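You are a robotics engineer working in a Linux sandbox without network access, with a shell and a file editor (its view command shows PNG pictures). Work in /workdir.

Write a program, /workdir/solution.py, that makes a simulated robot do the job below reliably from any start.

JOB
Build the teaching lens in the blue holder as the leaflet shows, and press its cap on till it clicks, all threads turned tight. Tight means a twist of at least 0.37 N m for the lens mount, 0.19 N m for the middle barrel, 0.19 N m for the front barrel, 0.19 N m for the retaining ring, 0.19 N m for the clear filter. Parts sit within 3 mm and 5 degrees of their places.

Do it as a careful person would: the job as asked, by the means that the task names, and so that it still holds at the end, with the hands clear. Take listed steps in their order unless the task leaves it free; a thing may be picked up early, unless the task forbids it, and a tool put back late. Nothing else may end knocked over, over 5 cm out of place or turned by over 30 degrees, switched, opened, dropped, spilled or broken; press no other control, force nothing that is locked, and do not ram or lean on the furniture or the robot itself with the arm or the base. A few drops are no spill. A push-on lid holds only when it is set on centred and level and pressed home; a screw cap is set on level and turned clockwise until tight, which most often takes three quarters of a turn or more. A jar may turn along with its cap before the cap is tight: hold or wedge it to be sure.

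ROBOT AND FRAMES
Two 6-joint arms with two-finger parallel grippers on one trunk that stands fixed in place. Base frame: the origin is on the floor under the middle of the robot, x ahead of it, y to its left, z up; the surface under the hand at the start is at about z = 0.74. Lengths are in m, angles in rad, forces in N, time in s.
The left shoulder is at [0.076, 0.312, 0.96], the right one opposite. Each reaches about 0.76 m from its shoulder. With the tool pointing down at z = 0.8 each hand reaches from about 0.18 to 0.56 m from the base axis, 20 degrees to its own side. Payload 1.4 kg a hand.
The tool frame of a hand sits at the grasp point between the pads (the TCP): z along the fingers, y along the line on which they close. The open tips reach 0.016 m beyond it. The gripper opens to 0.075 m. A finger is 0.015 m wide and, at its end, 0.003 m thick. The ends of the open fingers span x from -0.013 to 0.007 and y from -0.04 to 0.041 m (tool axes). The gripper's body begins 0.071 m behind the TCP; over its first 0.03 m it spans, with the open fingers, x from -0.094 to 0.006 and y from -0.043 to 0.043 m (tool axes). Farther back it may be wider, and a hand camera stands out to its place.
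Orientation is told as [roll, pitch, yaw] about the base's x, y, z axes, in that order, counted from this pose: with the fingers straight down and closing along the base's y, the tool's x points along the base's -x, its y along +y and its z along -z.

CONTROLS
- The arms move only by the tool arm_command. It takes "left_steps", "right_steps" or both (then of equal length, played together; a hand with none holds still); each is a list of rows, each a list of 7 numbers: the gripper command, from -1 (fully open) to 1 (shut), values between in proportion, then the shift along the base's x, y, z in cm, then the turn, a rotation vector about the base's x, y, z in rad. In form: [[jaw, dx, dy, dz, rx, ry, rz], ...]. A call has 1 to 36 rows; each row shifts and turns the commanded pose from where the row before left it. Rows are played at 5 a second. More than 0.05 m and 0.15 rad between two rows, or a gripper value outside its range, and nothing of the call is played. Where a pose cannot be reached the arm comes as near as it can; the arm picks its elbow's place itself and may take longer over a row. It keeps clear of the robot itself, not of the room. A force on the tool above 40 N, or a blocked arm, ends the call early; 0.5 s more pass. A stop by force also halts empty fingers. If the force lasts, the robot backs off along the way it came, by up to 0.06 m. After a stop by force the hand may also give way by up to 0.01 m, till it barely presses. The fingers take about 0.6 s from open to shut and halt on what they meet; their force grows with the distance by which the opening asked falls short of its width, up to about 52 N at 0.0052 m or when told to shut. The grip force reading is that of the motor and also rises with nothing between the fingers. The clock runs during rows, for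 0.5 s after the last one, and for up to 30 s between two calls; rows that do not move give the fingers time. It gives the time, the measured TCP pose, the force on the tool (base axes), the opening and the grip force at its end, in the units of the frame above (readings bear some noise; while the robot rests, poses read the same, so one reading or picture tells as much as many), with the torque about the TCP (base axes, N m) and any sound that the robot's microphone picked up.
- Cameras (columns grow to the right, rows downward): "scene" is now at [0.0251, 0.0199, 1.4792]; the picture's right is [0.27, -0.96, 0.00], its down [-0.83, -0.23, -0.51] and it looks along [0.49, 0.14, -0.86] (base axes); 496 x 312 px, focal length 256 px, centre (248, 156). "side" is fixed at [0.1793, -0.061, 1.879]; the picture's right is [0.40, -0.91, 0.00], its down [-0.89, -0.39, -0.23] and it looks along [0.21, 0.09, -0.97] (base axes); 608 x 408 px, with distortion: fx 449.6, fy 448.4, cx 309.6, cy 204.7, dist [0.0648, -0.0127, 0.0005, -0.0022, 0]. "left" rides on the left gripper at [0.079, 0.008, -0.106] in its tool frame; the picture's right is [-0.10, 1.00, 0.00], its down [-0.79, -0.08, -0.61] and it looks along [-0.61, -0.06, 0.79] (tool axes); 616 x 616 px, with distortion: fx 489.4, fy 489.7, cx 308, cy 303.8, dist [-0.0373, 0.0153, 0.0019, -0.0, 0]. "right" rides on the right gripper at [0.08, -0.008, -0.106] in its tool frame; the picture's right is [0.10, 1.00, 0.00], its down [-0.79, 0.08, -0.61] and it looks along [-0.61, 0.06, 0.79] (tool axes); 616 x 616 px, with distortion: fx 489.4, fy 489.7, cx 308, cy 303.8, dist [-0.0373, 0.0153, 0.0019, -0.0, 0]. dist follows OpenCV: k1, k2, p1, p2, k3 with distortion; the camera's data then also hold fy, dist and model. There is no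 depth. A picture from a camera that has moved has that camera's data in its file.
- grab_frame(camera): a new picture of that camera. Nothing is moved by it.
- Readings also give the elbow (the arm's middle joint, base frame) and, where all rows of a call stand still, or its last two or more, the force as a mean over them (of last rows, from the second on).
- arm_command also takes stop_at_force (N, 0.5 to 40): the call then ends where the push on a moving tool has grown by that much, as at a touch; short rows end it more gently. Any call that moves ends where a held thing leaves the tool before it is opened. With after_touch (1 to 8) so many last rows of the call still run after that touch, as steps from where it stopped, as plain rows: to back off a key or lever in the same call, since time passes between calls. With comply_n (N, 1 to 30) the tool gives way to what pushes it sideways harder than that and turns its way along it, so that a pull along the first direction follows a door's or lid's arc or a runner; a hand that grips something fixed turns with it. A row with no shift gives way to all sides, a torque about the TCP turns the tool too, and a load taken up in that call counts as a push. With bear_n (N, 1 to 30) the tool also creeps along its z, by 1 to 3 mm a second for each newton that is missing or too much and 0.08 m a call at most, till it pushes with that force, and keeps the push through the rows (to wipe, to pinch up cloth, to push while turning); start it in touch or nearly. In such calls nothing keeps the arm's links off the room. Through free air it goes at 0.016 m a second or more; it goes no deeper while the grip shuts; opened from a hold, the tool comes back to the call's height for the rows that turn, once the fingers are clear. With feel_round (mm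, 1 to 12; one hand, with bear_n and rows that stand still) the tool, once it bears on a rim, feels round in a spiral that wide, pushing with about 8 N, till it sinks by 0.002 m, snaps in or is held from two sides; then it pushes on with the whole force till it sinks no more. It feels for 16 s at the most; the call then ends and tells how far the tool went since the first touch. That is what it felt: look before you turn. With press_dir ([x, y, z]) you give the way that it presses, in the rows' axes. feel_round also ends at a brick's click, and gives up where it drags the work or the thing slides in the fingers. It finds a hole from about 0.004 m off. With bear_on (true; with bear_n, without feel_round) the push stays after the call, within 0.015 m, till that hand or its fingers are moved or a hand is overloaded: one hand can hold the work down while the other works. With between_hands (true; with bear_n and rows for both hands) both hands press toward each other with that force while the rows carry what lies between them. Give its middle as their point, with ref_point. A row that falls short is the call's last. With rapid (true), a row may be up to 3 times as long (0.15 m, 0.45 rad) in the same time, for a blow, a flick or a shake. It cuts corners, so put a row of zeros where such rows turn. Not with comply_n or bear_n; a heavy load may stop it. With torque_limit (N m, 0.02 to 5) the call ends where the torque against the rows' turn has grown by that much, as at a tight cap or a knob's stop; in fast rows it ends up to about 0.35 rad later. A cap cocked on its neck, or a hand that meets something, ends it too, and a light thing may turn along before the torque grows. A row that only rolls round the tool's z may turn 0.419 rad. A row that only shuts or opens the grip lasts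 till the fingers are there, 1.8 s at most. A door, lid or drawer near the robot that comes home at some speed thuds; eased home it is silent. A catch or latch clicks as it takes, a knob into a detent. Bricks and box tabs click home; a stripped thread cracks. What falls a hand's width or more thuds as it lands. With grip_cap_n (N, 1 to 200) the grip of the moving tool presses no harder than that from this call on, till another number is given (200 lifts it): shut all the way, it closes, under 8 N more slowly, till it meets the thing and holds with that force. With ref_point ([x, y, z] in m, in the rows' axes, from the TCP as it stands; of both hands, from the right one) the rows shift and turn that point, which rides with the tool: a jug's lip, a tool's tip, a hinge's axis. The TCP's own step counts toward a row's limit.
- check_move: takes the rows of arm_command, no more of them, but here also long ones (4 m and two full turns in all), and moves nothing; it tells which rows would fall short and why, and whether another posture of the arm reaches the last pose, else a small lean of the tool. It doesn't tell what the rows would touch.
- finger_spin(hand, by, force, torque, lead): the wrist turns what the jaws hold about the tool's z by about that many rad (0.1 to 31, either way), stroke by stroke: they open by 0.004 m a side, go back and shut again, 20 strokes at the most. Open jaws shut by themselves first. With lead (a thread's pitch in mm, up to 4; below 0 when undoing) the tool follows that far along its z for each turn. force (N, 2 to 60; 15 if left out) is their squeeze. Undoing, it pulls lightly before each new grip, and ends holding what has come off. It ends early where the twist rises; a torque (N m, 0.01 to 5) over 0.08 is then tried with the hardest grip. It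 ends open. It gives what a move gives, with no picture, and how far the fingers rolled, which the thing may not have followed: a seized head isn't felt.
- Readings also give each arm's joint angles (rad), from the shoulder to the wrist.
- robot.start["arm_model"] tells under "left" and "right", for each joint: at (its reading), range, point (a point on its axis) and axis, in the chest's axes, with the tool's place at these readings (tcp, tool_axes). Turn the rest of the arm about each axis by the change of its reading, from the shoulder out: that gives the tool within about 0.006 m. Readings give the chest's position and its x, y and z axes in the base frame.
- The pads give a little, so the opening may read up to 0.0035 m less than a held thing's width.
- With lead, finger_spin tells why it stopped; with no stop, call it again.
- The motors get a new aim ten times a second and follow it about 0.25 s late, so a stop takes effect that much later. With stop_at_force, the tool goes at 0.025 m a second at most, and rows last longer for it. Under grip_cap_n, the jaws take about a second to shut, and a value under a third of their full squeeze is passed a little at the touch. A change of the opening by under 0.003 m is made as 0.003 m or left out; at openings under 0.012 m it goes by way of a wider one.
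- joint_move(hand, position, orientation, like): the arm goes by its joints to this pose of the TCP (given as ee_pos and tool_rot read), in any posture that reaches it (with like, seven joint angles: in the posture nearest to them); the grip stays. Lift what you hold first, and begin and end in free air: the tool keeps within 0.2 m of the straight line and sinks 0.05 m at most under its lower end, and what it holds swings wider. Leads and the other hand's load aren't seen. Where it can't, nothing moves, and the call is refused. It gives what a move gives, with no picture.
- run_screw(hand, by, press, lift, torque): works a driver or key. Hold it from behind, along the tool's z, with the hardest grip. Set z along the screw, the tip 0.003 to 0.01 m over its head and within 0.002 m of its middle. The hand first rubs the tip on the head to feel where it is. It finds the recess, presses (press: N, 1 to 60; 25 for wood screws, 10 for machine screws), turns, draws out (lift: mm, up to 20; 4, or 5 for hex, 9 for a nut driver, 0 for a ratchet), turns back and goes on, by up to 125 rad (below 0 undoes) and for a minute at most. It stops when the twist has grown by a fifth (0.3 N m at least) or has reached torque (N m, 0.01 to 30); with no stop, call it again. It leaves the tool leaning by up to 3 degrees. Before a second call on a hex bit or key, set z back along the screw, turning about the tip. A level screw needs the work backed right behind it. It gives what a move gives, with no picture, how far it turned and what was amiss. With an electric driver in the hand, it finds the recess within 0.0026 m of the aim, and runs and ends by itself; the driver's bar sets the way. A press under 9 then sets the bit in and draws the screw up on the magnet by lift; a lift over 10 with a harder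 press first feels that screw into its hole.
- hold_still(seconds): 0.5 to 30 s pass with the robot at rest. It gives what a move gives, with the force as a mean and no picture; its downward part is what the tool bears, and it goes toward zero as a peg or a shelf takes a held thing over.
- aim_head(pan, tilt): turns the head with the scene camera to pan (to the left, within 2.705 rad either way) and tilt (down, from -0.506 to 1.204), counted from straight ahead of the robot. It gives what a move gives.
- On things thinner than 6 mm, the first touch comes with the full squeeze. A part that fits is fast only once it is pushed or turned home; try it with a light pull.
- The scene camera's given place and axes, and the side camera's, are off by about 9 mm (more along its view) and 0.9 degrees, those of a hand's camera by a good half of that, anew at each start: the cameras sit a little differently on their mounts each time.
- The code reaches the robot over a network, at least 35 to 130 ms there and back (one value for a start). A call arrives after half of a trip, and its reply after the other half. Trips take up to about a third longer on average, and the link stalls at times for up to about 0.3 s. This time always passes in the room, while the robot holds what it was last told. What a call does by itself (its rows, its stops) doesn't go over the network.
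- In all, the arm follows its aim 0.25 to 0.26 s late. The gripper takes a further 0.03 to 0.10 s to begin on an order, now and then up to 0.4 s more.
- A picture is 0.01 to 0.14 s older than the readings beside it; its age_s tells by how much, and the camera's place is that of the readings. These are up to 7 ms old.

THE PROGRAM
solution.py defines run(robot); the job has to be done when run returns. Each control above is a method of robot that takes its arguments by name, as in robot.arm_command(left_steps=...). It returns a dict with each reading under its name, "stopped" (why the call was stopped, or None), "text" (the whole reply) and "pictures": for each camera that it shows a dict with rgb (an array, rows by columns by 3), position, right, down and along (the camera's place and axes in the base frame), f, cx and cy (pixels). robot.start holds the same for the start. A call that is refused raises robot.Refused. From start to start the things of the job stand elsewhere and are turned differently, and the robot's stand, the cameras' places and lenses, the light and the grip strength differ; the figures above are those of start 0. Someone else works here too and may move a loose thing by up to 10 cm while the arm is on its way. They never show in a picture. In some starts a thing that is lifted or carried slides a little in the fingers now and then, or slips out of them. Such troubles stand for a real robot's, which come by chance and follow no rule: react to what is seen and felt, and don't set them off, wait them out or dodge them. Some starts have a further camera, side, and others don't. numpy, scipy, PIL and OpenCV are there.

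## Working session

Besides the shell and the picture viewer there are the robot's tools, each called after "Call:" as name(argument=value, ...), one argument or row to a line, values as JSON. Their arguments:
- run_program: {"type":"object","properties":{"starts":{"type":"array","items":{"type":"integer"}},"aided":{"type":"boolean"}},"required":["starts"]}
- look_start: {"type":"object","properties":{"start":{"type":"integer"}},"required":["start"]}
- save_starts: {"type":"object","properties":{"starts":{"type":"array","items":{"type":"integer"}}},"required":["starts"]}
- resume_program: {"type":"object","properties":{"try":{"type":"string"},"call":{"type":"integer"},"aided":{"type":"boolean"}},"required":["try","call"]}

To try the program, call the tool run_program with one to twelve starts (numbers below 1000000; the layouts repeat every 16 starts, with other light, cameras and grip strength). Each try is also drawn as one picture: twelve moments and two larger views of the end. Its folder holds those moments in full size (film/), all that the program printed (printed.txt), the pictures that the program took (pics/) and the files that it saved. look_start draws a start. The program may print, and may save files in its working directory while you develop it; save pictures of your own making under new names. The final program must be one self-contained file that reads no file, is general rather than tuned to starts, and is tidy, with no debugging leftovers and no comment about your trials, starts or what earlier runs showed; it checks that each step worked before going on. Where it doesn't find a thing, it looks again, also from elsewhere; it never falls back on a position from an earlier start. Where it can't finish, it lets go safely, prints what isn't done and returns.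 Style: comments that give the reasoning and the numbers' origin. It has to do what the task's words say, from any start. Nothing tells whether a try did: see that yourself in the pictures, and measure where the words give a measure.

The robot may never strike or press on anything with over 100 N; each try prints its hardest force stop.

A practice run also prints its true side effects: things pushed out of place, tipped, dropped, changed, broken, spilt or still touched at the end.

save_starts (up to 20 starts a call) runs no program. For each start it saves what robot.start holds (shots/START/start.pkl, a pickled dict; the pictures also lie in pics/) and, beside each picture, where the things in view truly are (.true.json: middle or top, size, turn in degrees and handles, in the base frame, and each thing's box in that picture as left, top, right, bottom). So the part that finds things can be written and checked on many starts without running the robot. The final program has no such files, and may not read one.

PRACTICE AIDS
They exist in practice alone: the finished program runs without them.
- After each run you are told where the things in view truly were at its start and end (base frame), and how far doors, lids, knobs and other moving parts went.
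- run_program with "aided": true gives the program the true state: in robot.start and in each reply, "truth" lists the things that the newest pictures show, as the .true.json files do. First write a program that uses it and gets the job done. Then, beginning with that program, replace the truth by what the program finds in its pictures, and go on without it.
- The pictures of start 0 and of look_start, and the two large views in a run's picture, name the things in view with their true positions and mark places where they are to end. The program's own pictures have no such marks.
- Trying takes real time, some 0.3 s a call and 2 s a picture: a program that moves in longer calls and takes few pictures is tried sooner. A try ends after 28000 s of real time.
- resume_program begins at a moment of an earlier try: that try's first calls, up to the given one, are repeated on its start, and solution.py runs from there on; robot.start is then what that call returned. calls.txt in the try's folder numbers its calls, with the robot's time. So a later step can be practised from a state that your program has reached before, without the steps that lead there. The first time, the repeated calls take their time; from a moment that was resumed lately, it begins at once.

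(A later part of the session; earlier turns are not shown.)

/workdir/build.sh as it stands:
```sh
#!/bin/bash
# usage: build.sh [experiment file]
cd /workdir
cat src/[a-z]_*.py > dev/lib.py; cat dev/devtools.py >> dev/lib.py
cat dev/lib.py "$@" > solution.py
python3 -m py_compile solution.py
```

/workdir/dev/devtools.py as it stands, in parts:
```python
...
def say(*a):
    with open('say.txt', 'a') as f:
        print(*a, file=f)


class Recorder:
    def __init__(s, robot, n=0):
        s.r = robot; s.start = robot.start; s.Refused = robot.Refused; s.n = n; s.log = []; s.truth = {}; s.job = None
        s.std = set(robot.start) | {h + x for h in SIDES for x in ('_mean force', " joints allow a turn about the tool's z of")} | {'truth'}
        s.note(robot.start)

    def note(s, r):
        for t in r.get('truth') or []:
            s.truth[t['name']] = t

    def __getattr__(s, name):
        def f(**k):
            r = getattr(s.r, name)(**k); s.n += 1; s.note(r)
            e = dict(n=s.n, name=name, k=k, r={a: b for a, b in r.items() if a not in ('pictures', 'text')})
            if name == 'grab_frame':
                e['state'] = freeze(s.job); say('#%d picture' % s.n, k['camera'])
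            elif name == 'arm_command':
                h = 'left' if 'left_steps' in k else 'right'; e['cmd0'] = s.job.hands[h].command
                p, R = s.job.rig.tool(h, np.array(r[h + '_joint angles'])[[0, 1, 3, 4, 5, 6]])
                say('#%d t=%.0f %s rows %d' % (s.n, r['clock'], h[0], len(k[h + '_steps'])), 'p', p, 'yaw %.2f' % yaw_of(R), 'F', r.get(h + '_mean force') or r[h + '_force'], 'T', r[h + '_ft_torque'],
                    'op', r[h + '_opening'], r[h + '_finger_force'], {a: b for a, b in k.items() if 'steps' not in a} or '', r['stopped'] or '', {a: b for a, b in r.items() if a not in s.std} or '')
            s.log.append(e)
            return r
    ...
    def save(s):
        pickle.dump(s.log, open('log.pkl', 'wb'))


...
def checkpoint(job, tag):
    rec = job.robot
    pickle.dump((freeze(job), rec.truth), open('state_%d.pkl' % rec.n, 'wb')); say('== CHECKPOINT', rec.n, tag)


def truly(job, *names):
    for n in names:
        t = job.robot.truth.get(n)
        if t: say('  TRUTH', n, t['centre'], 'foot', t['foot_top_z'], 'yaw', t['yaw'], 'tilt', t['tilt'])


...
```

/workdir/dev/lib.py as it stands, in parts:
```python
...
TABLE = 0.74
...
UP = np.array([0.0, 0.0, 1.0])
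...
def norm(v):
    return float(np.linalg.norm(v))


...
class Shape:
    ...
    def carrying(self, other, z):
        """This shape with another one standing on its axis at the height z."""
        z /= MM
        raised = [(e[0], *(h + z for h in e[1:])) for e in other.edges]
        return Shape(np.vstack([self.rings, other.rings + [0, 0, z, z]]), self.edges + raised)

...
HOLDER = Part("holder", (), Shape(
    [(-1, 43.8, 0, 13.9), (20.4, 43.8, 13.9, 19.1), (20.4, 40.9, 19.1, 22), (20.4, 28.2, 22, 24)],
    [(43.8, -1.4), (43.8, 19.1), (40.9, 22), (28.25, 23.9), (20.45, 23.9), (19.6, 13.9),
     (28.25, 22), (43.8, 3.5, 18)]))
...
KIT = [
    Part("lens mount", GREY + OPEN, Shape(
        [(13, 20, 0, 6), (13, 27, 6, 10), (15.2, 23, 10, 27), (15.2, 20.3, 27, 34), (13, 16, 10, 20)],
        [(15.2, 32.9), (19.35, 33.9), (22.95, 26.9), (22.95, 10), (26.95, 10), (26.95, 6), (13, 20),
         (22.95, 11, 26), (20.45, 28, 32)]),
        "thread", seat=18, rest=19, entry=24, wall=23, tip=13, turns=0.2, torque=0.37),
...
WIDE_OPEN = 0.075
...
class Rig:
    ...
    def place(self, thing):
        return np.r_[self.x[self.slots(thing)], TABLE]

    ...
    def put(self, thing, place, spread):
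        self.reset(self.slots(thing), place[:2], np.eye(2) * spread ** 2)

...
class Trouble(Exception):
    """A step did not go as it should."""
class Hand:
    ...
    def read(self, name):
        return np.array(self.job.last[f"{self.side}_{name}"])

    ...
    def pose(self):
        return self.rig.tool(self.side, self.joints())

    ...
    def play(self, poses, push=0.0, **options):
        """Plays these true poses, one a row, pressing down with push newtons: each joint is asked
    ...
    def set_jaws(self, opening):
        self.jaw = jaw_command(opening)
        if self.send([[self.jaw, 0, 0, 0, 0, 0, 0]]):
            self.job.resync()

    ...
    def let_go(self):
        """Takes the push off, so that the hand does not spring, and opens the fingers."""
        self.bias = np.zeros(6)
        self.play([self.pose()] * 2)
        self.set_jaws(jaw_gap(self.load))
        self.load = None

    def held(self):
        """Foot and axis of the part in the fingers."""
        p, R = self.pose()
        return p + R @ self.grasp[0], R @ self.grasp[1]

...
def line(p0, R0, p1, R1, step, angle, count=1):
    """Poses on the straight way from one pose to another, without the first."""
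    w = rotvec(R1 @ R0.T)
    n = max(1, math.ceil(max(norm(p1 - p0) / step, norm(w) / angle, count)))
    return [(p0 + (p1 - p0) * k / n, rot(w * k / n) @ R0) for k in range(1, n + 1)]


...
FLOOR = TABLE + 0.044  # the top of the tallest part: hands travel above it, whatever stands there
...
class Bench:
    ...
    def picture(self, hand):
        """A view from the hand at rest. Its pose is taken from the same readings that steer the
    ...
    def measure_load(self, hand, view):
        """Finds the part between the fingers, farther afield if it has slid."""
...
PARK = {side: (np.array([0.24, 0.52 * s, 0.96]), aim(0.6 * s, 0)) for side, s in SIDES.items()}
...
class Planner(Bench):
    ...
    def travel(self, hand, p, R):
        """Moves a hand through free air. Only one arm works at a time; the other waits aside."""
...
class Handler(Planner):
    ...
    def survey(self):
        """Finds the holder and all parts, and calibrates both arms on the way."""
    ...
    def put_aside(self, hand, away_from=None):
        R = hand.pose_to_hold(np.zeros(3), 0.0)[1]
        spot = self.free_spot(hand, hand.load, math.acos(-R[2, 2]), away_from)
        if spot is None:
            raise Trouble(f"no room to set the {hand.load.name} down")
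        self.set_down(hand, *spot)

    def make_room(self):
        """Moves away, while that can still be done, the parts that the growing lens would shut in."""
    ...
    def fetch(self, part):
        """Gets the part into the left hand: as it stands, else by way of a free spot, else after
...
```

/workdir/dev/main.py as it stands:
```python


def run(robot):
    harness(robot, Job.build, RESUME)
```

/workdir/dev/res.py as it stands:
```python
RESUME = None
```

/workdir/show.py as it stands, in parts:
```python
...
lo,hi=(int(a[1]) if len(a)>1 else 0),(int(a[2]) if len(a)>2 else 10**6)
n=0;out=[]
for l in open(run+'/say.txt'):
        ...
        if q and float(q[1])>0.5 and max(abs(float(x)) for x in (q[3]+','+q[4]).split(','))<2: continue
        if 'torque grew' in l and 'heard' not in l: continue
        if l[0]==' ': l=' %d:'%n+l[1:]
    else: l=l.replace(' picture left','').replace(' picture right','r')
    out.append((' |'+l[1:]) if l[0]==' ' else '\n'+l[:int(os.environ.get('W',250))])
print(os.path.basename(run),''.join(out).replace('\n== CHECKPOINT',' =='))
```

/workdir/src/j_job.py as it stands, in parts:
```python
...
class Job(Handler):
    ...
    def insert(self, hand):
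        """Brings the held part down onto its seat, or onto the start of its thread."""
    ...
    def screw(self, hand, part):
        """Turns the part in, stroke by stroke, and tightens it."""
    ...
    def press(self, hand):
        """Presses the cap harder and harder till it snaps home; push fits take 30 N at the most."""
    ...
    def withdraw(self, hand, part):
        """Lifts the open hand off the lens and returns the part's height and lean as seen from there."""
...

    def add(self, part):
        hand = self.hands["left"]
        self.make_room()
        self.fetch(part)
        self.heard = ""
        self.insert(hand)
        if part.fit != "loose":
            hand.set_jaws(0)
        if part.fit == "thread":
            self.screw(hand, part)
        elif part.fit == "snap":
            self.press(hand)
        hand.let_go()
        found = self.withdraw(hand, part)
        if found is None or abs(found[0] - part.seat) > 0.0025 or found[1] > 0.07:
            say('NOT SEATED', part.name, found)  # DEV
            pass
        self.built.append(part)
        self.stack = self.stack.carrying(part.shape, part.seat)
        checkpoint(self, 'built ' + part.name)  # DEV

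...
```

```bash
cd /workdir; python3 - <<'E'
def sub(f,a,b,n=1):
    s=open(f).read();assert s.count(a)>=1,(f,a);s=s.replace(a,b) if n==0 else s.replace(a,b,n);open(f,'w').write(s)
def between(f,a,b,new):
    s=open(f).read();i=s.index(a);j=s.index(b,i) if b else len(s);open(f,'w').write(s[:i]+new+s[j:])
f='src/j_job.py'
between(f,'    def add(self',None,'''    def recover(self):
        """After a mishap: lifts the hands clear, and sets down what they still hold."""
        for hand in self.hands.values():
            part, (p, R) = hand.load, hand.pose()
            hand.bias = np.zeros(6)
            foot = hand.held()[0] if part else p
            over_lens = norm((foot - self.rig.place(HOLDER))[:2]) < 0.04
            rise = max(FLOOR, TABLE + self.stack.height * over_lens) + 0.014 - foot[2]
            if rise > 0:
                hand.play(line(p, R, p + UP * rise, R, 0.01, 0.1) + [(p + UP * rise, R)])
            if part:
                try:
                    self.measure_load(hand, self.picture(hand))
                except Trouble:
                    hand.load = None
                    hand.set_jaws(WIDE_OPEN)
                    self.rig.put(part, foot, 0.03)
                    truly(self, part.name)  # DEV
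                    if self.robot.truth and self.robot.truth[part.name]['tilt'] > 8: raise RuntimeError('tipped')  # DEV
                else:
                    self.put_aside(hand)

    def fit(self, part):
        hand = self.hands["left"]
        self.make_room()
        self.fetch(part)
        self.heard = ""
        self.insert(hand)
        if part.fit != "loose":
            hand.set_jaws(0)
        if part.fit == "thread":
            self.screw(hand, part)
        elif part.fit == "snap":
            self.press(hand)
        hand.let_go()
        found = self.withdraw(hand, part)
        if found is None or abs(found[0] - part.seat) > 0.0025 or found[1] > 0.07:
            say('NOT SEATED', part.name, found)  # DEV

    def add(self, part):
        for _ in range(6):
            try:
                self.fit(part)
                break
            except Trouble as trouble:
                say('TROUBLE', trouble, [(h.load.name, h.held()[0]) for h in self.hands.values() if h.load])  # DEV
                self.recover()
        else:
            raise Trouble(f"the {part.name} could not be fitted")
        self.built.append(part)
        self.stack = self.stack.carrying(part.shape, part.seat)
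        checkpoint(self, 'built ' + part.name)  # DEV

    def build(self):
        if not self.loose:
            self.survey()
            checkpoint(self, 'surveyed')  # DEV
        for part in KIT[len(self.built):]:
            self.add(part)
        self.travel(self.hands["left"], *PARK["left"])
        say('DONE')  # DEV
''')
f='dev/devtools.py'
sub(f,"            r = getattr(s.r, name)(**k); s.n += 1; s.note(r)","            t0 = time.time(); r = getattr(s.r, name)(**k); s.n += 1; s.note(r); s.wall[name] = s.wall.get(name, 0) + time.time() - t0")
sub(f,"s.truth = {}; s.job = None","s.truth = {}; s.job = None; s.wall = {}; s.t0 = time.time()")
sub(f,"        pickle.dump(s.log, open('log.pkl', 'wb'))","        pickle.dump(s.log, open('log.pkl', 'wb')); say('TIME wall %.0f cpu %.0f' % (time.time() - s.t0, time.process_time()), {k: round(v) for k, v in s.wall.items()})")
sub('show.py',"        if 'torque grew' in l and 'heard' not in l: continue","""        if 'torque grew' in l and 'heard' not in l: continue
        if re.match(r'(fetch|relay| MISS holder| press)',l) and '-a' not in os.environ.get('O','') or 'CHECKPOINT' in l and 'surveyed' not in l and not os.environ.get('O'): continue
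        if l.startswith(' NEW') and not surveyed: continue
        surveyed|='surveyed' in l
        if ' 1 p' in l and 'op 0.05' in l and 'row 1 (left hand): the held thing left' in l: continue
        q=re.match(r' on lens (.*?) +([\\d.]+) z ([\\d.]+) aside ([\\d.]+) lean ([\\d.]+)',l)
        if q: l=' %s %s'%(q[1][:3],q[3]+('' if float(q[2])>0.55 and float(q[4])<1 and float(q[5])<1.5 else '(%s %s %s)'%(q[2],q[4],q[5])))""")
sub('show.py',"n=0;out=[]","n=0;out=[];surveyed=lo>0")
E
./build.sh dev/res.py dev/main.py; ./show.py 025_start0
```

```text
025_start0  |37:MISS middle barrel (0.37 1.00,[-5.4,-1.8,-3.2]) == 91 surveyed
search focus ring [0.4628 0.6125 0.74 ] 0.7675565061075798 |110:load front cap (0.80,1,[-4.7,0.4,-1.9],[-0.2,-0.7,0.1]) |170:len 18.0 |207:sma 38.2 |253:ape 28.3 |363:mid 45.9 |403:iri 75.9 |441:fla 91.6 |497:foc 55.0 |602:fro 80.5 |636:lar 112.3 |781:ret 118.0 |864:cle 137.6
#896 l 3 p [0.5076 0.1433 0.9012] yaw -0.34 F [-0.29,-0.81,12.77] Tz 0.04 op 0.0552 52.3 {heard: snap}
ERROR press:1597 < add:1619 < build:1634 Trouble(the cap does not click)
```

Call:
run_program(
  starts=[1,2,3,6,8,9,10,15],
  aided=true,
)

```text
start 1: the program ran to its end; ended at 1504 s after 1065 calls; force stops 0; side effects: none; picture: runs/031_start1/film.png
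truly, at the start (base frame, m): small lens cell middle [0.472, 0.136, 0.752], turned 0.0 degrees; aperture ring middle [0.577, 0.374, 0.749], turned -129.0 degrees; iris unit middle [0.523, 0.64, 0.749], turned -114.0 degrees; flat lens cell middle [0.53, 0.002, 0.747], turned -21.0 degrees; focus ring middle [0.435, 0.229, 0.752], turned -163.0 degrees; large lens cell middle [0.348, 0.413, 0.75], turned 167.0 degrees; lens mount middle [0.374, 0.333, 0.757], turned -164.0 degrees; middle barrel middle [0.511, -0.191, 0.76], turned -56.0 degrees; front barrel middle [0.595, 0.112, 0.762], turned -64.0 degrees; retaining ring middle [0.605, 0.022, 0.751], turned 77.0 degrees; clear filter middle [0.603, 0.22, 0.745], turned 174.0 degrees; front cap middle [0.439, -0.032, 0.746], turned 69.0 degrees; leaflet middle [0.77, 0.221, 0.873], turned -94.0 degrees
truly, at the end (base frame, m): small lens cell middle [0.52, 0.24, 0.79], turned 14.0 degrees; aperture ring middle [0.52, 0.24, 0.777], turned -144.0 degrees; iris unit middle [0.52, 0.24, 0.825], turned -155.0 degrees; flat lens cell middle [0.52, 0.24, 0.839], turned 4.0 degrees; focus ring middle [0.52, 0.24, 0.807], turned -159.0 degrees; large lens cell middle [0.52, 0.24, 0.862], turned 139.0 degrees; lens mount middle [0.52, 0.24, 0.775], turned 156.0 degrees; middle barrel middle [0.52, 0.24, 0.806], turned 49.0 degrees; front barrel middle [0.52, 0.24, 0.842], turned -18.0 degrees; retaining ring middle [0.52, 0.24, 0.869], turned 127.0 degrees; clear filter middle [0.52, 0.24, 0.883], turned -150.0 degrees; front cap middle [0.52, 0.24, 0.892], turned 103.0 degrees

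start 2: the program ran to its end; ended at 2916 s after 1361 calls; force stops 0; side effects: none; picture: runs/031_start2/film.png
truly, at the start (base frame, m): small lens cell middle [0.68, -0.006, 0.752], turned 23.0 degrees; aperture ring middle [0.634, 0.603, 0.749], turned -168.0 degrees; iris unit middle [0.454, 0.518, 0.749], turned -20.0 degrees; flat lens cell middle [0.54, 0.01, 0.747], turned -168.0 degrees; focus ring middle [0.591, 0.122, 0.752], turned 14.0 degrees; large lens cell middle [0.483, 0.685, 0.75], turned 161.0 degrees; lens mount middle [0.441, 0.116, 0.757], turned 90.0 degrees; middle barrel middle [0.37, -0.093, 0.76], turned 75.0 degrees; front barrel middle [0.498, 0.391, 0.762], turned 56.0 degrees; retaining ring middle [0.389, -0.233, 0.751], turned 149.0 degrees; clear filter middle [0.304, 0.229, 0.745], turned -165.0 degrees; front cap middle [0.419, 0.279, 0.746], turned 90.0 degrees
truly, at the end (base frame, m): small lens cell middle [0.68, -0.006, 0.752], turned 23.0 degrees; aperture ring middle [0.634, 0.603, 0.749], turned -168.0 degrees; iris unit middle [0.454, 0.518, 0.749], turned -20.0 degrees; flat lens cell middle [0.54, 0.01, 0.747], turned -168.0 degrees; focus ring middle [0.591, 0.122, 0.752], turned 14.0 degrees; large lens cell middle [0.483, 0.685, 0.75], turned 161.0 degrees; lens mount middle [0.441, 0.116, 0.757], turned 90.0 degrees; middle barrel middle [0.37, -0.093, 0.76], turned 75.0 degrees; front barrel middle [0.498, 0.391, 0.762], turned 56.0 degrees; retaining ring middle [0.389, -0.233, 0.751], turned 149.0 degrees; clear filter middle [0.304, 0.229, 0.745], turned -165.0 degrees; front cap middle [0.419, 0.279, 0.746], turned 90.0 degrees
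<run_path>.Trouble: the lens mount could not be fitted

start 3: the program ran to its end; ended at 1486 s after 999 calls; force stops 0; side effects: none; picture: runs/031_start3/film.png
truly, at the start (base frame, m): small lens cell middle [0.427, 0.06, 0.752], turned 142.0 degrees; aperture ring middle [0.407, 0.268, 0.749], turned 152.0 degrees; iris unit middle [0.52, 0.162, 0.749], turned -81.0 degrees; flat lens cell middle [0.535, -0.335, 0.747], turned 130.0 degrees; focus ring middle [0.37, 0.184, 0.752], turned -86.0 degrees; large lens cell middle [0.611, 0.214, 0.75], turned -18.0 degrees; lens mount middle [0.55, 0.343, 0.757], turned 5.0 degrees; middle barrel middle [0.393, -0.074, 0.76], turned 13.0 degrees; front barrel middle [0.472, -0.474, 0.762], turned -93.0 degrees; retaining ring middle [0.354, -0.175, 0.751], turned -93.0 degrees; clear filter middle [0.606, -0.014, 0.745], turned 178.0 degrees; front cap middle [0.599, -0.223, 0.746], turned 54.0 degrees
truly, at the end (base frame, m): small lens cell middle [0.52, 0.04, 0.79], turned 145.0 degrees; aperture ring middle [0.52, 0.04, 0.777], turned 128.0 degrees; iris unit middle [0.52, 0.04, 0.825], turned -94.0 degrees; flat lens cell middle [0.52, 0.039, 0.839], turned -166.0 degrees; focus ring middle [0.52, 0.04, 0.807], turned -94.0 degrees; large lens cell middle [0.52, 0.04, 0.862], turned -39.0 degrees; lens mount middle [0.52, 0.04, 0.775], turned -57.0 degrees; middle barrel middle [0.52, 0.04, 0.806], turned 66.0 degrees; front barrel middle [0.52, 0.04, 0.842], turned 18.0 degrees; retaining ring middle [0.52, 0.04, 0.869], turned -29.0 degrees; clear filter middle [0.52, 0.04, 0.883], turned -149.0 degrees; front cap middle [0.52, 0.04, 0.892], turned 101.0 degrees

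start 6: the program ran to its end; ended at 1376 s after 962 calls; force stops 0; side effects: none; picture: runs/031_start6/film.png
truly, at the start (base frame, m): small lens cell middle [0.633, 0.154, 0.752], turned -40.0 degrees; aperture ring middle [0.405, 0.52, 0.749], turned -57.0 degrees; iris unit middle [0.612, 0.601, 0.749], turned -148.0 degrees; flat lens cell middle [0.519, 0.027, 0.747], turned -65.0 degrees; focus ring middle [0.54, 0.375, 0.752], turned 57.0 degrees; large lens cell middle [0.363, 0.317, 0.75], turned 178.0 degrees; lens mount middle [0.399, 0.424, 0.757], turned 106.0 degrees; middle barrel middle [0.496, -0.22, 0.76], turned 62.0 degrees; front barrel middle [0.59, 0.067, 0.762], turned 88.0 degrees; retaining ring middle [0.651, -0.148, 0.751], turned -102.0 degrees; clear filter middle [0.446, 0.212, 0.745], turned -5.0 degrees; front cap middle [0.629, 0.24, 0.746], turned 69.0 degrees
truly, at the end (base frame, m): small lens cell middle [0.52, 0.24, 0.79], turned -33.0 degrees; aperture ring middle [0.52, 0.24, 0.777], turned -95.0 degrees; iris unit middle [0.52, 0.24, 0.825], turned 176.0 degrees; flat lens cell middle [0.52, 0.24, 0.839], turned -42.0 degrees; focus ring middle [0.52, 0.24, 0.807], turned 41.0 degrees; large lens cell middle [0.52, 0.24, 0.862], turned 167.0 degrees; lens mount middle [0.52, 0.24, 0.775], turned 48.0 degrees; middle barrel middle [0.52, 0.24, 0.806], turned 170.0 degrees; front barrel middle [0.52, 0.24, 0.842], turned 140.0 degrees; retaining ring middle [0.52, 0.24, 0.869], turned -12.0 degrees; clear filter middle [0.52, 0.24, 0.883], turned 18.0 degrees; front cap middle [0.52, 0.24, 0.892], turned 102.0 degrees

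start 8: the program ran to its end; ended at 1435 s after 958 calls; force stops 0; side effects: none; picture: runs/031_start8/film.png
truly, at the start (base frame, m): small lens cell middle [0.43, 0.316, 0.752], turned 82.0 degrees; aperture ring middle [0.426, 0.231, 0.749], turned -42.0 degrees; iris unit middle [0.701, 0.401, 0.749], turned -140.0 degrees; flat lens cell middle [0.415, -0.133, 0.747], turned -121.0 degrees; focus ring middle [0.515, 0.354, 0.752], turned -141.0 degrees; large lens cell middle [0.571, 0.496, 0.75], turned -96.0 degrees; lens mount middle [0.569, 0.001, 0.757], turned -164.0 degrees; middle barrel middle [0.651, -0.132, 0.76], turned -71.0 degrees; front barrel middle [0.356, -0.059, 0.762], turned -4.0 degrees; retaining ring middle [0.656, -0.257, 0.751], turned 72.0 degrees; clear filter middle [0.617, 0.273, 0.745], turned -73.0 degrees; front cap middle [0.355, 0.117, 0.746], turned -165.0 degrees
truly, at the end (base frame, m): small lens cell middle [0.52, 0.14, 0.79], turned 61.0 degrees; aperture ring middle [0.52, 0.14, 0.777], turned -52.0 degrees; iris unit middle [0.52, 0.14, 0.825], turned -167.0 degrees; flat lens cell middle [0.52, 0.139, 0.839], turned -89.0 degrees; focus ring middle [0.52, 0.14, 0.807], turned -167.0 degrees; large lens cell middle [0.52, 0.14, 0.862], turned -136.0 degrees; lens mount middle [0.52, 0.14, 0.775], turned -179.0 degrees; middle barrel middle [0.52, 0.14, 0.806], turned 6.0 degrees; front barrel middle [0.52, 0.14, 0.842], turned 62.0 degrees; retaining ring middle [0.52, 0.14, 0.869], turned 166.0 degrees; clear filter middle [0.52, 0.14, 0.883], turned -55.0 degrees; front cap middle [0.52, 0.14, 0.892], turned -153.0 degrees

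start 9: the program ran to its end; ended at 1535 s after 1004 calls; force stops 0; side effects: none; picture: runs/031_start9/film.png
truly, at the start (base frame, m): small lens cell middle [0.523, 0.266, 0.752], turned -169.0 degrees; aperture ring middle [0.371, 0.28, 0.749], turned -152.0 degrees; iris unit middle [0.41, 0.57, 0.749], turned 45.0 degrees; flat lens cell middle [0.49, -0.336, 0.747], turned 4.0 degrees; focus ring middle [0.401, 0.098, 0.752], turned -161.0 degrees; large lens cell middle [0.36, 0.391, 0.75], turned 98.0 degrees; lens mount middle [0.474, 0.413, 0.757], turned 68.0 degrees; middle barrel middle [0.398, -0.251, 0.76], turned -126.0 degrees; front barrel middle [0.571, -0.148, 0.762], turned 89.0 degrees; retaining ring middle [0.754, -0.134, 0.751], turned -25.0 degrees; clear filter middle [0.632, 0.478, 0.745], turned 125.0 degrees; front cap middle [0.565, 0.038, 0.746], turned 22.0 degrees
truly, at the end (base frame, m): small lens cell middle [0.52, 0.14, 0.79], turned 171.0 degrees; aperture ring middle [0.52, 0.14, 0.777], turned -167.0 degrees; iris unit middle [0.52, 0.14, 0.825], turned -12.0 degrees; flat lens cell middle [0.52, 0.14, 0.839], turned 106.0 degrees; focus ring middle [0.52, 0.14, 0.807], turned -149.0 degrees; large lens cell middle [0.52, 0.14, 0.862], turned 62.0 degrees; lens mount middle [0.52, 0.14, 0.775], turned 8.0 degrees; middle barrel middle [0.52, 0.14, 0.806], turned -2.0 degrees; front barrel middle [0.52, 0.14, 0.842], turned 168.0 degrees; retaining ring middle [0.52, 0.14, 0.869], turned 56.0 degrees; clear filter middle [0.52, 0.14, 0.883], turned 124.0 degrees; front cap middle [0.52, 0.14, 0.892], turned 29.0 degrees

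start 10: the program ran to its end; ended at 3153 s after 1460 calls; force stops 0; side effects: none; picture: runs/031_start10/film.png
truly, at the start (base frame, m): small lens cell middle [0.685, -0.221, 0.752], turned 111.0 degrees; aperture ring middle [0.404, 0.575, 0.749], turned -70.0 degrees; iris unit middle [0.498, 0.401, 0.749], turned 107.0 degrees; flat lens cell middle [0.286, -0.182, 0.747], turned 126.0 degrees; focus ring middle [0.57, 0.273, 0.752], turned -25.0 degrees; large lens cell middle [0.402, 0.129, 0.75], turned 142.0 degrees; lens mount middle [0.603, 0.576, 0.757], turned -146.0 degrees; middle barrel middle [0.598, -0.083, 0.76], turned 86.0 degrees; front barrel middle [0.426, 0.004, 0.762], turned -179.0 degrees; retaining ring middle [0.56, -0.215, 0.751], turned 128.0 degrees; clear filter middle [0.638, 0.441, 0.745], turned 163.0 degrees; front cap middle [0.538, 0.031, 0.746], turned -166.0 degrees
truly, at the end (base frame, m): small lens cell middle [0.685, -0.221, 0.752], turned 111.0 degrees; aperture ring middle [0.404, 0.575, 0.749], turned -70.0 degrees; iris unit middle [0.498, 0.401, 0.749], turned 107.0 degrees; flat lens cell middle [0.286, -0.182, 0.747], turned 126.0 degrees; focus ring middle [0.57, 0.273, 0.752], turned -25.0 degrees; large lens cell middle [0.402, 0.129, 0.75], turned 142.0 degrees; lens mount middle [0.603, 0.576, 0.757], turned -146.0 degrees; middle barrel middle [0.598, -0.083, 0.76], turned 86.0 degrees; front barrel middle [0.426, 0.004, 0.762], turned -179.0 degrees; retaining ring middle [0.56, -0.215, 0.751], turned 128.0 degrees; clear filter middle [0.638, 0.441, 0.745], turned 163.0 degrees; front cap middle [0.538, 0.031, 0.746], turned -166.0 degrees; red filter middle [0.46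, 0.96, 0.747], turned -90.0 degrees; orange filter middle [0.56, 0.94, 0.747], turned -90.0 degrees
<run_path>.Trouble: the lens mount could not be fitted

start 15: the program ran to its end; ended at 1865 s after 1209 calls; force stops 0; side effects: none; picture: runs/031_start15/film.png
truly, at the start (base frame, m): small lens cell middle [0.29, -0.281, 0.752], turned -86.0 degrees; aperture ring middle [0.337, 0.344, 0.749], turned -162.0 degrees; iris unit middle [0.635, 0.101, 0.749], turned -60.0 degrees; flat lens cell middle [0.532, -0.226, 0.747], turned -139.0 degrees; focus ring middle [0.393, 0.097, 0.752], turned 96.0 degrees; large lens cell middle [0.402, 0.244, 0.75], turned -37.0 degrees; lens mount middle [0.59, 0.416, 0.757], turned -112.0 degrees; middle barrel middle [0.431, -0.456, 0.76], turned -156.0 degrees; front barrel middle [0.467, -0.012, 0.762], turned -88.0 degrees; retaining ring middle [0.424, -0.228, 0.751], turned 41.0 degrees; clear filter middle [0.454, -0.112, 0.745], turned 146.0 degrees; front cap middle [0.647, 0.009, 0.746], turned -74.0 degrees
truly, at the end (base frame, m): small lens cell middle [0.52, 0.04, 0.79], turned -45.0 degrees; aperture ring middle [0.52, 0.04, 0.777], turned 133.0 degrees; iris unit middle [0.52, 0.04, 0.825], turned -70.0 degrees; flat lens cell middle [0.52, 0.04, 0.839], turned -88.0 degrees; focus ring middle [0.52, 0.04, 0.807], turned 98.0 degrees; large lens cell middle [0.52, 0.04, 0.862], turned -57.0 degrees; lens mount middle [0.52, 0.04, 0.775], turned 179.0 degrees; middle barrel middle [0.52, 0.04, 0.806], turned -12.0 degrees; front barrel middle [0.52, 0.04, 0.842], turned -115.0 degrees; retaining ring middle [0.52, 0.04, 0.869], turned 125.0 degrees; clear filter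 middle [0.52, 0.04, 0.883], turned -163.0 degrees; front cap middle [0.52, 0.04, 0.892], turned -40.0 degrees
```

```bash
cd /workdir; for r in runs/031_*; do ./show.py $(basename $r) | cut -c1-1500; done
```

```text
031_start1  == 77 surveyed
search large  [0.3462 0.4127 0.74 ] 0.8592539282392821 |160:len 18.0 |197:sma 37.9 |239:ape 28.0 |375:mid 45.6
TROUBLE the iris unit does not go in [(iris unit,array([0.5194,0.2423,0.8195]))] |590:iri 75.6 |625:fla 90.9 |679:foc 55.8(0.71 0.0 1.6) |782:fro 79.8 |816:lar 111.8 |946:ret 118.2 |1024:cle 137.6
#1059 l 3 p [0.5143 0.2437 0.9016] yaw -0.12 F [0.99,-0.32,12.24] Tz -0.03 op 0.0553 57.6 {heard: snap} |1064:fro 145.2
DONE
TIME wall 2092 cpu 108 {arm_command: 1647,aim_head: 1,grab_frame: 179,hold_still: 128}
031_start10  == 91 surveyed
search flat  [0. 0. 0.74] False |100:NEW flat  0.84 [ 0.289 -0.182 0.741]  |158:NEW flat  0.46 [0.747 0.229 0.74 ]  |164:MISS flat  (0.30 1.00,[4.4,0.6,-0.0]) |164:NEW flat  0.56 [0.77 0.343 0.74 ]  |167:MISS flat  (0.21 1.00,[-7.3,-1.6,-1.5]) |167:NEW flat  0.42 [0.759 0.202 0.744]  |251:NEW flat  0.92 [ 0.289 -0.181 0.74 ]  |275:MISS front cap (0.54 0.73,[0.4,-4.4,4.5]) |294:NEW flat  0.44 [0.73 0.062 0.745]  |297:MISS flat  (0.37 1.00,[3.2,0.1,-0.9]) |297:NEW flat  0.52 [0.779 0.055 0.739] was 0.44 |305:NEW flat  0.48 [0.734 0.047 0.737]  |308:MISS flat  (0.30 1.00,[4.1,3.8,-3.0])
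TROUBLE the flat  was not found []
search flat  [0.7311 0.0503 0.74 ] False |334:NEW flat  0.47 [0.746 0.229 0.737]  |340:MISS flat  (0.33 1.00,[3.6,2.7,3.1]) |340:NEW flat  0.56 [0.768 0.34 0.74 ] was 0.47 |343:MISS flat  (0.16 1.00,[-3.6,1.2,-0.3]) |378:NEW flat  0.87 [ 0.29 -0.181 0.739]  |414:NEW flat  0.48 [0.735 0.072 0.743]  |477:NEW flat  0.44 [0.734 0.061 0.744]  |480:MISS flat  (0.45 1.00,[3.5,4.5,-1.7]) |483:NEW flat  0.46 [0.73 0.056 0.742]  |487:MISS flat  (0.32 1.00,[3.0,2.6,1.1]) |487:NEW flat  0.52 [0.777 0.057 0.74 ] was 0.46 |498:MISS front cap (0.54 0.73,[0.5,-4.3,4.1]) |523:NEW flat  0.89 [ 0.29 -0.18 0.74] 
TROUBLE the flat  was not found []
search flat  [ 0.29 -0.1804 0.74 ] False |560:NEW flat  0.88 [ 0.29 -0.181 0.74 ]  |615:MISS clear filter (0.55 1.00,[-2.9,-0.9,-4.4]) |615:NEW clear filter 0.55 [0.639 0.438 0.743] was 0.81 [clear filter] |671:NEW flat  0.48 [0.736 0.072 0.742]  |696:NEW flat  0.96 [ 0.289 -0.18 0.74 ]  |742:MISS front cap (0.55 0.74,[0.7,-4.7,2.2]) |745:NEW flat  0.43 [0.748 0.231 0.739]  |748:MISS flat  (0.36 1.00,[-0.8,-0.1,-0.2]) |751:MISS flat  (0.34 1.00,[3.7,-0.2,-3.1]) |751:NEW flat  0.52 [0.762 0.336 0.741] was 0.43 |754:MISS flat  (0.21 1.00,[1.1,1.0,-4.5]) |754:NEW flat  0.48 [0.815 0.152 0.744] 
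TROUBLE the flat  was not found []
search flat  [0.8218 0.1446 0.74 ] False |782:NEW flat  0.44 [0.744 0.23 0.741]  |785:MISS flat  (0.34 1.00,[-2.7,3.3,2.2]) |785:NEW flat  0.43 [0.744 0.226 0.738] was 0.44 [flat ] |788:MISS flat  (0.28 1.00,[3.0,2.5,2.9]) |788:NEW flat  0.57 [0.766 0.34 0.74 ]  |791:MISS flat  (0.17 1.00,[-3.8,-0.5,0.5]) |791:NEW flat  0.49 [0.816 0.148 0.743]  |832:NEW flat  0.85 [ 0.289 -0.18 0.74 ]  |857:NEW flat  0.48 [0.735 0.072 0.743]  |860:NEW flat  0.50 [0.774 0.056 0.737] was 0.48 |863:NEW flat  0.51 [0.746 0.078 0.741]  |867:MISS flat  (0.33 1.00,[-3.8,-4.1,2.6]) |867:NEW flat  0.45 [0.738 0.069 0.743] was 0.51 [flat ] |927:NEW flat  0.44 [0.731 0.047 0.738]  |930:MISS flat  (0.30 1.00,[3.2,4.6,-4.1]) |930:NEW flat  0.52 [0.781 0.055 0.738] was 0.44 |939:MISS front cap (0.53 0.72,[0.5,-4.6,4.9]) |978:NEW flat  0.93 [ 0.289 -0.18 0.74 ] 
TROUBLE the flat  was not found []
search flat  [ 0.2898 -0.18 0.74 ] False |1005:NEW flat  0.86 [ 0.29 -0.181 0.74 ]  |1063:NEW flat  0.47 [0.748 0.227 0.738]  |1067:MISS flat  (0.34 1.00,[-0.9,4.2,-1.9]) |1067:NEW flat  0.42 [0.746 0.226 0.737] was 0.47 [flat ] |1070:MISS flat  (0.28 1.00,[3.2,1.8,2.7]) |1070:NEW flat  0.55 [0.765 0.34 0.74 ]  |1073:MISS flat  (0.25 1.00,[-2.9,-4.4,-6.3]) |1073:NEW flat  0.42 [0.759 0.202 0.743]  |1086:NEW flat  0.46 [ 0.291 -0.182 0.741]  |1124:NEW flat  0.48 [0.744 0.078 0.742]  |1127:MISS flat  (0.35 1.00,[-3.6,-2.5,-1.9]) |1127:NEW flat  0.45 [0.74 0.069 0.742] was 0.48 [flat ] |1160:NEW flat  0.95 [ 0.289 -0.18 0.74 ]  |1206:MISS front cap (0.56 0.75,[0.3,-4.6,4.9]) |1209:NEW flat  0.44 [0.729 0.051 0.74 ]  |1212:MISS flat  (0.32 1.00,[3.6,3.3,-2.5]) |1212:NEW flat  0.53 [0.783 0.054 0.737] was 0.44
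TROUBLE the flat  was not found []
search flat  [0.778 0.0556 0.74 ] False |1251:NEW flat  0.45 [0.747 0.228 0.739]  |1254:MISS flat  (0.39 1.00,[-1.9,1.4,4.3]) |1257:MISS flat  (0.28 1.00,[3.5,-1.8,0.3]) |1257:NEW flat  0.55 [0.765 0.339 0.74 ]  |1260:MISS flat  (0.19 1.00,[-1.2,-1.3,-1.4]) |1260:NEW flat  0.45 [0.819 0.152 0.744]  |1282:NEW flat  0.83 [ 0.29 -0.181 0.74 ]  |1386:NEW flat  0.42 [0.748 0.231 0.739]  |1389:MISS flat  (0.35 1.00,[-4.5,4.4,-3.2]) |1392:MISS flat  (0.35 1.00,[4.0,-0.6,0.3]) |1392:NEW flat  0.56 [0.764 0.339 0.74 ] was 0.42 |1395:MISS flat  (0.18 1.00,[0.6,0.5,0.5]) |1395:NEW flat  0.48 [0.815 0.149 0.743]  |1406:MISS front cap (0.56 0.75,[0.4,-4.5,4.7]) |1430:NEW flat  0.85 [ 0.29 -0.179 0.74 ] 
TROUBLE the flat  was not found []
ERROR add:1669 < build:1679 Trouble(the lens mount could not be fitted)
TIME wall 3965 cpu 753 {arm_command: 2170,aim_head: 1,grab_frame: 588,hold_still: 416}
031_start15  |52:MISS clear filter (0.36 0.89,[4.3,-4.3,1.1]) |71:MISS flat  (0.42 1.00,[5.0,-5.4,3.8]) == 91 surveyed
search aperture ring [0.3319 0.3536 0.74 ] 0.8686949594868545
search small  [0. 0. 0.74] False |109:MISS clear filter (0.31 0.80,[0.3,-3.4,-1.9]) |190:NEW small  0.83 [ 0.294 -0.274 0.739]  |237:len 17.9 |307:sma 38.0 |357:ape 27.7 |496:mid 46.0 |599:iri 76.1 |670:fla 90.6 |721:foc 55.8(0.64 0.1 1.9) |840:fro 80.5 |875:lar 112.1 |1038:ret 117.7 |1130:cle 137.4
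#1203 l 3 p [0.5132 0.055 0.9026] yaw -0.50 F [-0.48,-0.45,12.13] Tz -0.02 op 0.0549 48.6 {heard: snap} |1208:fro 145.1
DONE
TIME wall 2820 cpu 141 {arm_command: 2248,aim_head: 1,grab_frame: 239,hold_still: 167}
031_start2  == 77 surveyed
search clear filter [0. 0. 0.74] False |89:NEW clear filter 0.71 [0.295 0.23 0.744]  |166:NEW clear filter 0.70 [0.296 0.23 0.742]  |242:NEW clear filter 0.75 [0.295 0.23 0.746]  |296:NEW clear filter 0.45 [0.787 0.314 0.738]  |299:MISS clear filter (0.09 1.00,[-3.4,-0.1,-4.0]) |299:NEW clear filter 0.55 [0.8 0.369 0.743] 
TROUBLE the clear filter was not found []
search clear filter [0.801 0.3695 0.74 ] False |314:NEW clear filter 0.52 [0.801 0.347 0.739]  |344:NEW clear filter 0.71 [0.295 0.23 0.741]  |412:NEW clear filter 0.70 [0.295 0.23 0.741]  |455:NEW clear filter 0.42 [0.782 0.314 0.74 ]  |458:MISS clear filter (0.12 1.00,[2.3,-2.6,-4.4]) |458:NEW clear filter 0.53 [0.795 0.368 0.741] 
TROUBLE the clear filter was not found []
search clear filter [0.7943 0.3693 0.74 ] False |517:NEW clear filter 0.50 [0.794 0.347 0.743]  |547:NEW clear filter 0.71 [0.295 0.23 0.741]  |615:NEW clear filter 0.70 [0.296 0.23 0.744]  |656:NEW clear filter 0.42 [0.784 0.315 0.739]  |660:MISS clear filter (0.09 1.00,[-1.0,0.6,-4.3]) |660:NEW clear filter 0.56 [0.794 0.37 0.743]  |688:NEW clear filter 0.73 [0.295 0.229 0.74 ] 
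TROUBLE the clear filter was not found []
search clear filter [0.2954 0.2293 0.74 ] False |790:NEW clear filter 0.67 [0.295 0.23 0.744]  |863:NEW clear filter 0.70 [0.295 0.229 0.745]  |895:NEW clear filter 0.43 [0.786 0.317 0.738]  |898:MISS clear filter (0.13 1.00,[-1.3,-4.6,4.3]) |898:NEW clear filter 0.49 [0.795 0.366 0.741] 
TROUBLE the clear filter was not found []
search clear filter [0.7964 0.3662 0.74 ] False |936:NEW clear filter 0.52 [0.792 0.349 0.743]  |1029:NEW clear filter 0.70 [0.296 0.229 0.741]  |1070:NEW clear filter 0.43 [0.785 0.316 0.739]  |1073:MISS clear filter (0.13 1.00,[-2.0,-1.2,-2.0]) |1073:NEW clear filter 0.59 [0.792 0.367 0.744]  |1102:NEW clear filter 0.71 [0.295 0.229 0.74 ] 
TROUBLE the clear filter was not found []
search clear filter [0.2956 0.229 0.74 ] False |1142:NEW clear filter 0.73 [0.295 0.229 0.745]  |1151:NEW clear filter 0.78 [0.295 0.229 0.745]  |1221:NEW clear filter 0.69 [0.296 0.229 0.745]  |1291:NEW clear filter 0.71 [0.295 0.229 0.74 ]  |1322:NEW clear filter 0.43 [0.782 0.317 0.737]  |1325:MISS clear filter (0.13 1.00,[1.7,-4.7,4.7]) |1325:NEW clear filter 0.53 [0.8 0.367 0.74 ] 
TROUBLE the clear filter was not found []
ERROR add:1669 < build:1679 Trouble(the lens mount could not be fitted)
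TIME wall 3838 cpu 723 {arm_command: 2041,aim_head: 1,grab_frame: 583,hold_still: 455}
031_start3  |76:MISS clear filter (0.37 1.00,[-5.1,-8.2,4.7]) == 91 surveyed
search retaining ring [ 0.3416 -0.1764 0.74 ] 0.76386534653108
search clear filter [ 0.593 -0.0186 0.74 ] 0.5276963749523783 |151:len 17.9 |186:sma 38.0 |229:ape 27.6 |343:MISS clear filter (0.33 0.96,[-3.1,0.5,0.3]) |343:mid 46.0 |390:iri 76.3 |460:fla 90.8 |511:foc 55.7(0.63 0.0 2.0) |646:fro 80.3 |684:lar 112.2 |793:ret 117.9 |919:cle 137.5
#932 r 1 p [ 0.582 -0.2246 0.7603] yaw 0.15 F [0.95,0.01,0.4] Tz -0.01 op 0.0551 49.5 stopped in row 1 (right hand): the held thing left the tool 
#993 l 3 p [0.4978 0.0412 0.8988] yaw -0.53 F [-0.34,0.84,16.62] Tz -0.03 op 0.0553 47.9 {heard: snap} |998:fro 145.4
DONE
TIME wall 1962 cpu 93 {arm_command: 1557,aim_head: 1,grab_frame: 176,hold_still: 111}
031_start6  |32:MISS clear filter (0.38 0.82,[2.8,-4.2,2.8]) == 78 surveyed |123:len 17.9 |165:sma 38.1 |210:ape 27.8 |346:MISS front cap (0.40 0.93,[0.8,0.5,-1.7]) |346:mid 45.6 |414:iri 75.9 |452:fla 90.9 |503:foc 55.0(0.70 0.0 1.5) |623:fro 80.7 |659:lar 111.7 |708:load retaining ring (0.62,1,[1.6,0.1,4.7],[-0.3,0.2,0.1]) |804:ret 118.2 |915:cle 137.7
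#956 l 3 p [0.5197 0.2536 0.9033] yaw -0.11 F [0.67,-0.22,11.57] Tz 0.02 op 0.0554 47.8 {heard: snap} |961:fro 145.3
DONE
TIME wall 1861 cpu 95 {arm_command: 1468,aim_head: 0,grab_frame: 167,hold_still: 110}
031_start8  |37:MISS flat  (0.46 1.00,[-1.9,-4.9,-1.6]) == 89 surveyed
search iris unit [0.6969 0.3977 0.74 ] 0.8689102927705737 |142:len 17.9 |183:sma 37.9 |225:ape 28.2 |264:MISS middle barrel (0.07 1.00,[2.9,-0.8,-2.7])
search middle barrel [ 0.4405 -0.0002 0.74 ] 0.0 |267:MISS middle barrel (0.04 1.00,[-3.2,3.4,0.9]) |267:NEW middle barrel 0.73 [ 0.47 -0.073 0.741]  |385:mid 45.5 |453:iri 76.4 |487:fla 91.3 |541:foc 55.4 |648:fro 80.2 |684:lar 111.7 |826:ret 117.9 |919:cle 137.6
#952 l 3 p [0.5101 0.1401 0.903 ] yaw -0.35 F [0.29,0.06,12.16] Tz 0.02 op 0.0552 46.3 {heard: snap} |957:fro 145.2
DONE
TIME wall 1925 cpu 101 {arm_command: 1514,aim_head: 1,grab_frame: 168,hold_still: 112}
031_start9  |38:MISS front barrel (0.32 1.00,[-3.8,2.7,3.8]) == 94 surveyed
search large  [0.368 0.389 0.74 ] 0.7618732600249354
search retaining ring [ 0.7586 -0.1404 0.74 ] 0.659752572867147 |150:len 17.9 |153:MISS small  (0.13 1.00,[0.9,-2.6,-0.0]) |153:NEW small  0.79 [0.579 0.242 0.739] 
search small  [0.5779 0.2425 0.74 ] 0.7878001709628802 |201:sma 38.0 |252:ape 28.0 |390:mid 45.6 |428:iri 76.1 |496:fla 91.0 |553:foc 55.4 |695:fro 80.1 |731:lar 112.0 |878:ret 118.1 |962:cle 137.5
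#998 l 3 p [0.5191 0.1367 0.9018] yaw -0.34 F [-0.83,-0.03,11.84] Tz 0.02 op 0.0553 50.5 {heard: snap} |1003:fro 145.4
DONE
TIME wall 1920 cpu 113 {arm_command: 1482,aim_head: 1,grab_frame: 179,hold_still: 119}
```

```bash
cd /workdir; ls; wc -l src/*.py dev/*.py | tail -60; cat build.sh
```

```text
__pycache__
build.sh
dev
old
pics
runs
shots
show.py
show.sh
solution.py
src
start0
v
     8 dev/mont.py
    24 dev/off.py
    17 dev/pics.py
    81 dev/plan.py
    23 dev/refine.py
     1 dev/res.py
    27 dev/t1.py
    36 dev/t10.py
    41 dev/t11.py
    19 dev/t12.py
    19 dev/t13.py
    20 dev/t14.py
    11 dev/t15.py
    17 dev/t16.py
    11 dev/t17.py
    11 dev/t18.py
    25 dev/t2.py
    15 dev/t20.py
     8 dev/t21.py
    16 dev/t3.py
    36 dev/t30.py
     7 dev/t31.py
    26 dev/t32.py
    11 dev/t33.py
    11 dev/t34.py
    11 dev/t35.py
    16 dev/t36.py
     9 dev/t37.py
    29 dev/t38.py
    33 dev/t39.py
    18 dev/t4.py
    31 dev/t40.py
     9 dev/t41.py
    19 dev/t42.py
     7 dev/t43.py
    24 dev/t44.py
    33 dev/t45.py
    19 dev/t46.py
     7 dev/t47.py
    15 dev/t5.py
     9 dev/t6.py
    44 dev/t7.py
    52 dev/t8.py
    46 dev/t9.py
   105 dev/vis0.py
   114 dev/x0.py
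    18 dev/x1.py
    20 dev/x2.py
     9 dev/x3.py
    48 dev/x4.py
    72 dev/x5.py
     8 dev/x6.py
    39 dev/x7.py
    26 dev/x8.py
     9 dev/y1.py
    19 dev/y2.py
    19 dev/y2a.py
    19 dev/y2b.py
    14 dev/y3.py
  5302 total
#!/bin/bash
# usage: build.sh [experiment file]
cd /workdir
cat src/[a-z]_*.py > dev/lib.py; cat dev/devtools.py >> dev/lib.py
cat dev/lib.py "$@" > solution.py
python3 -m py_compile solution.py
```

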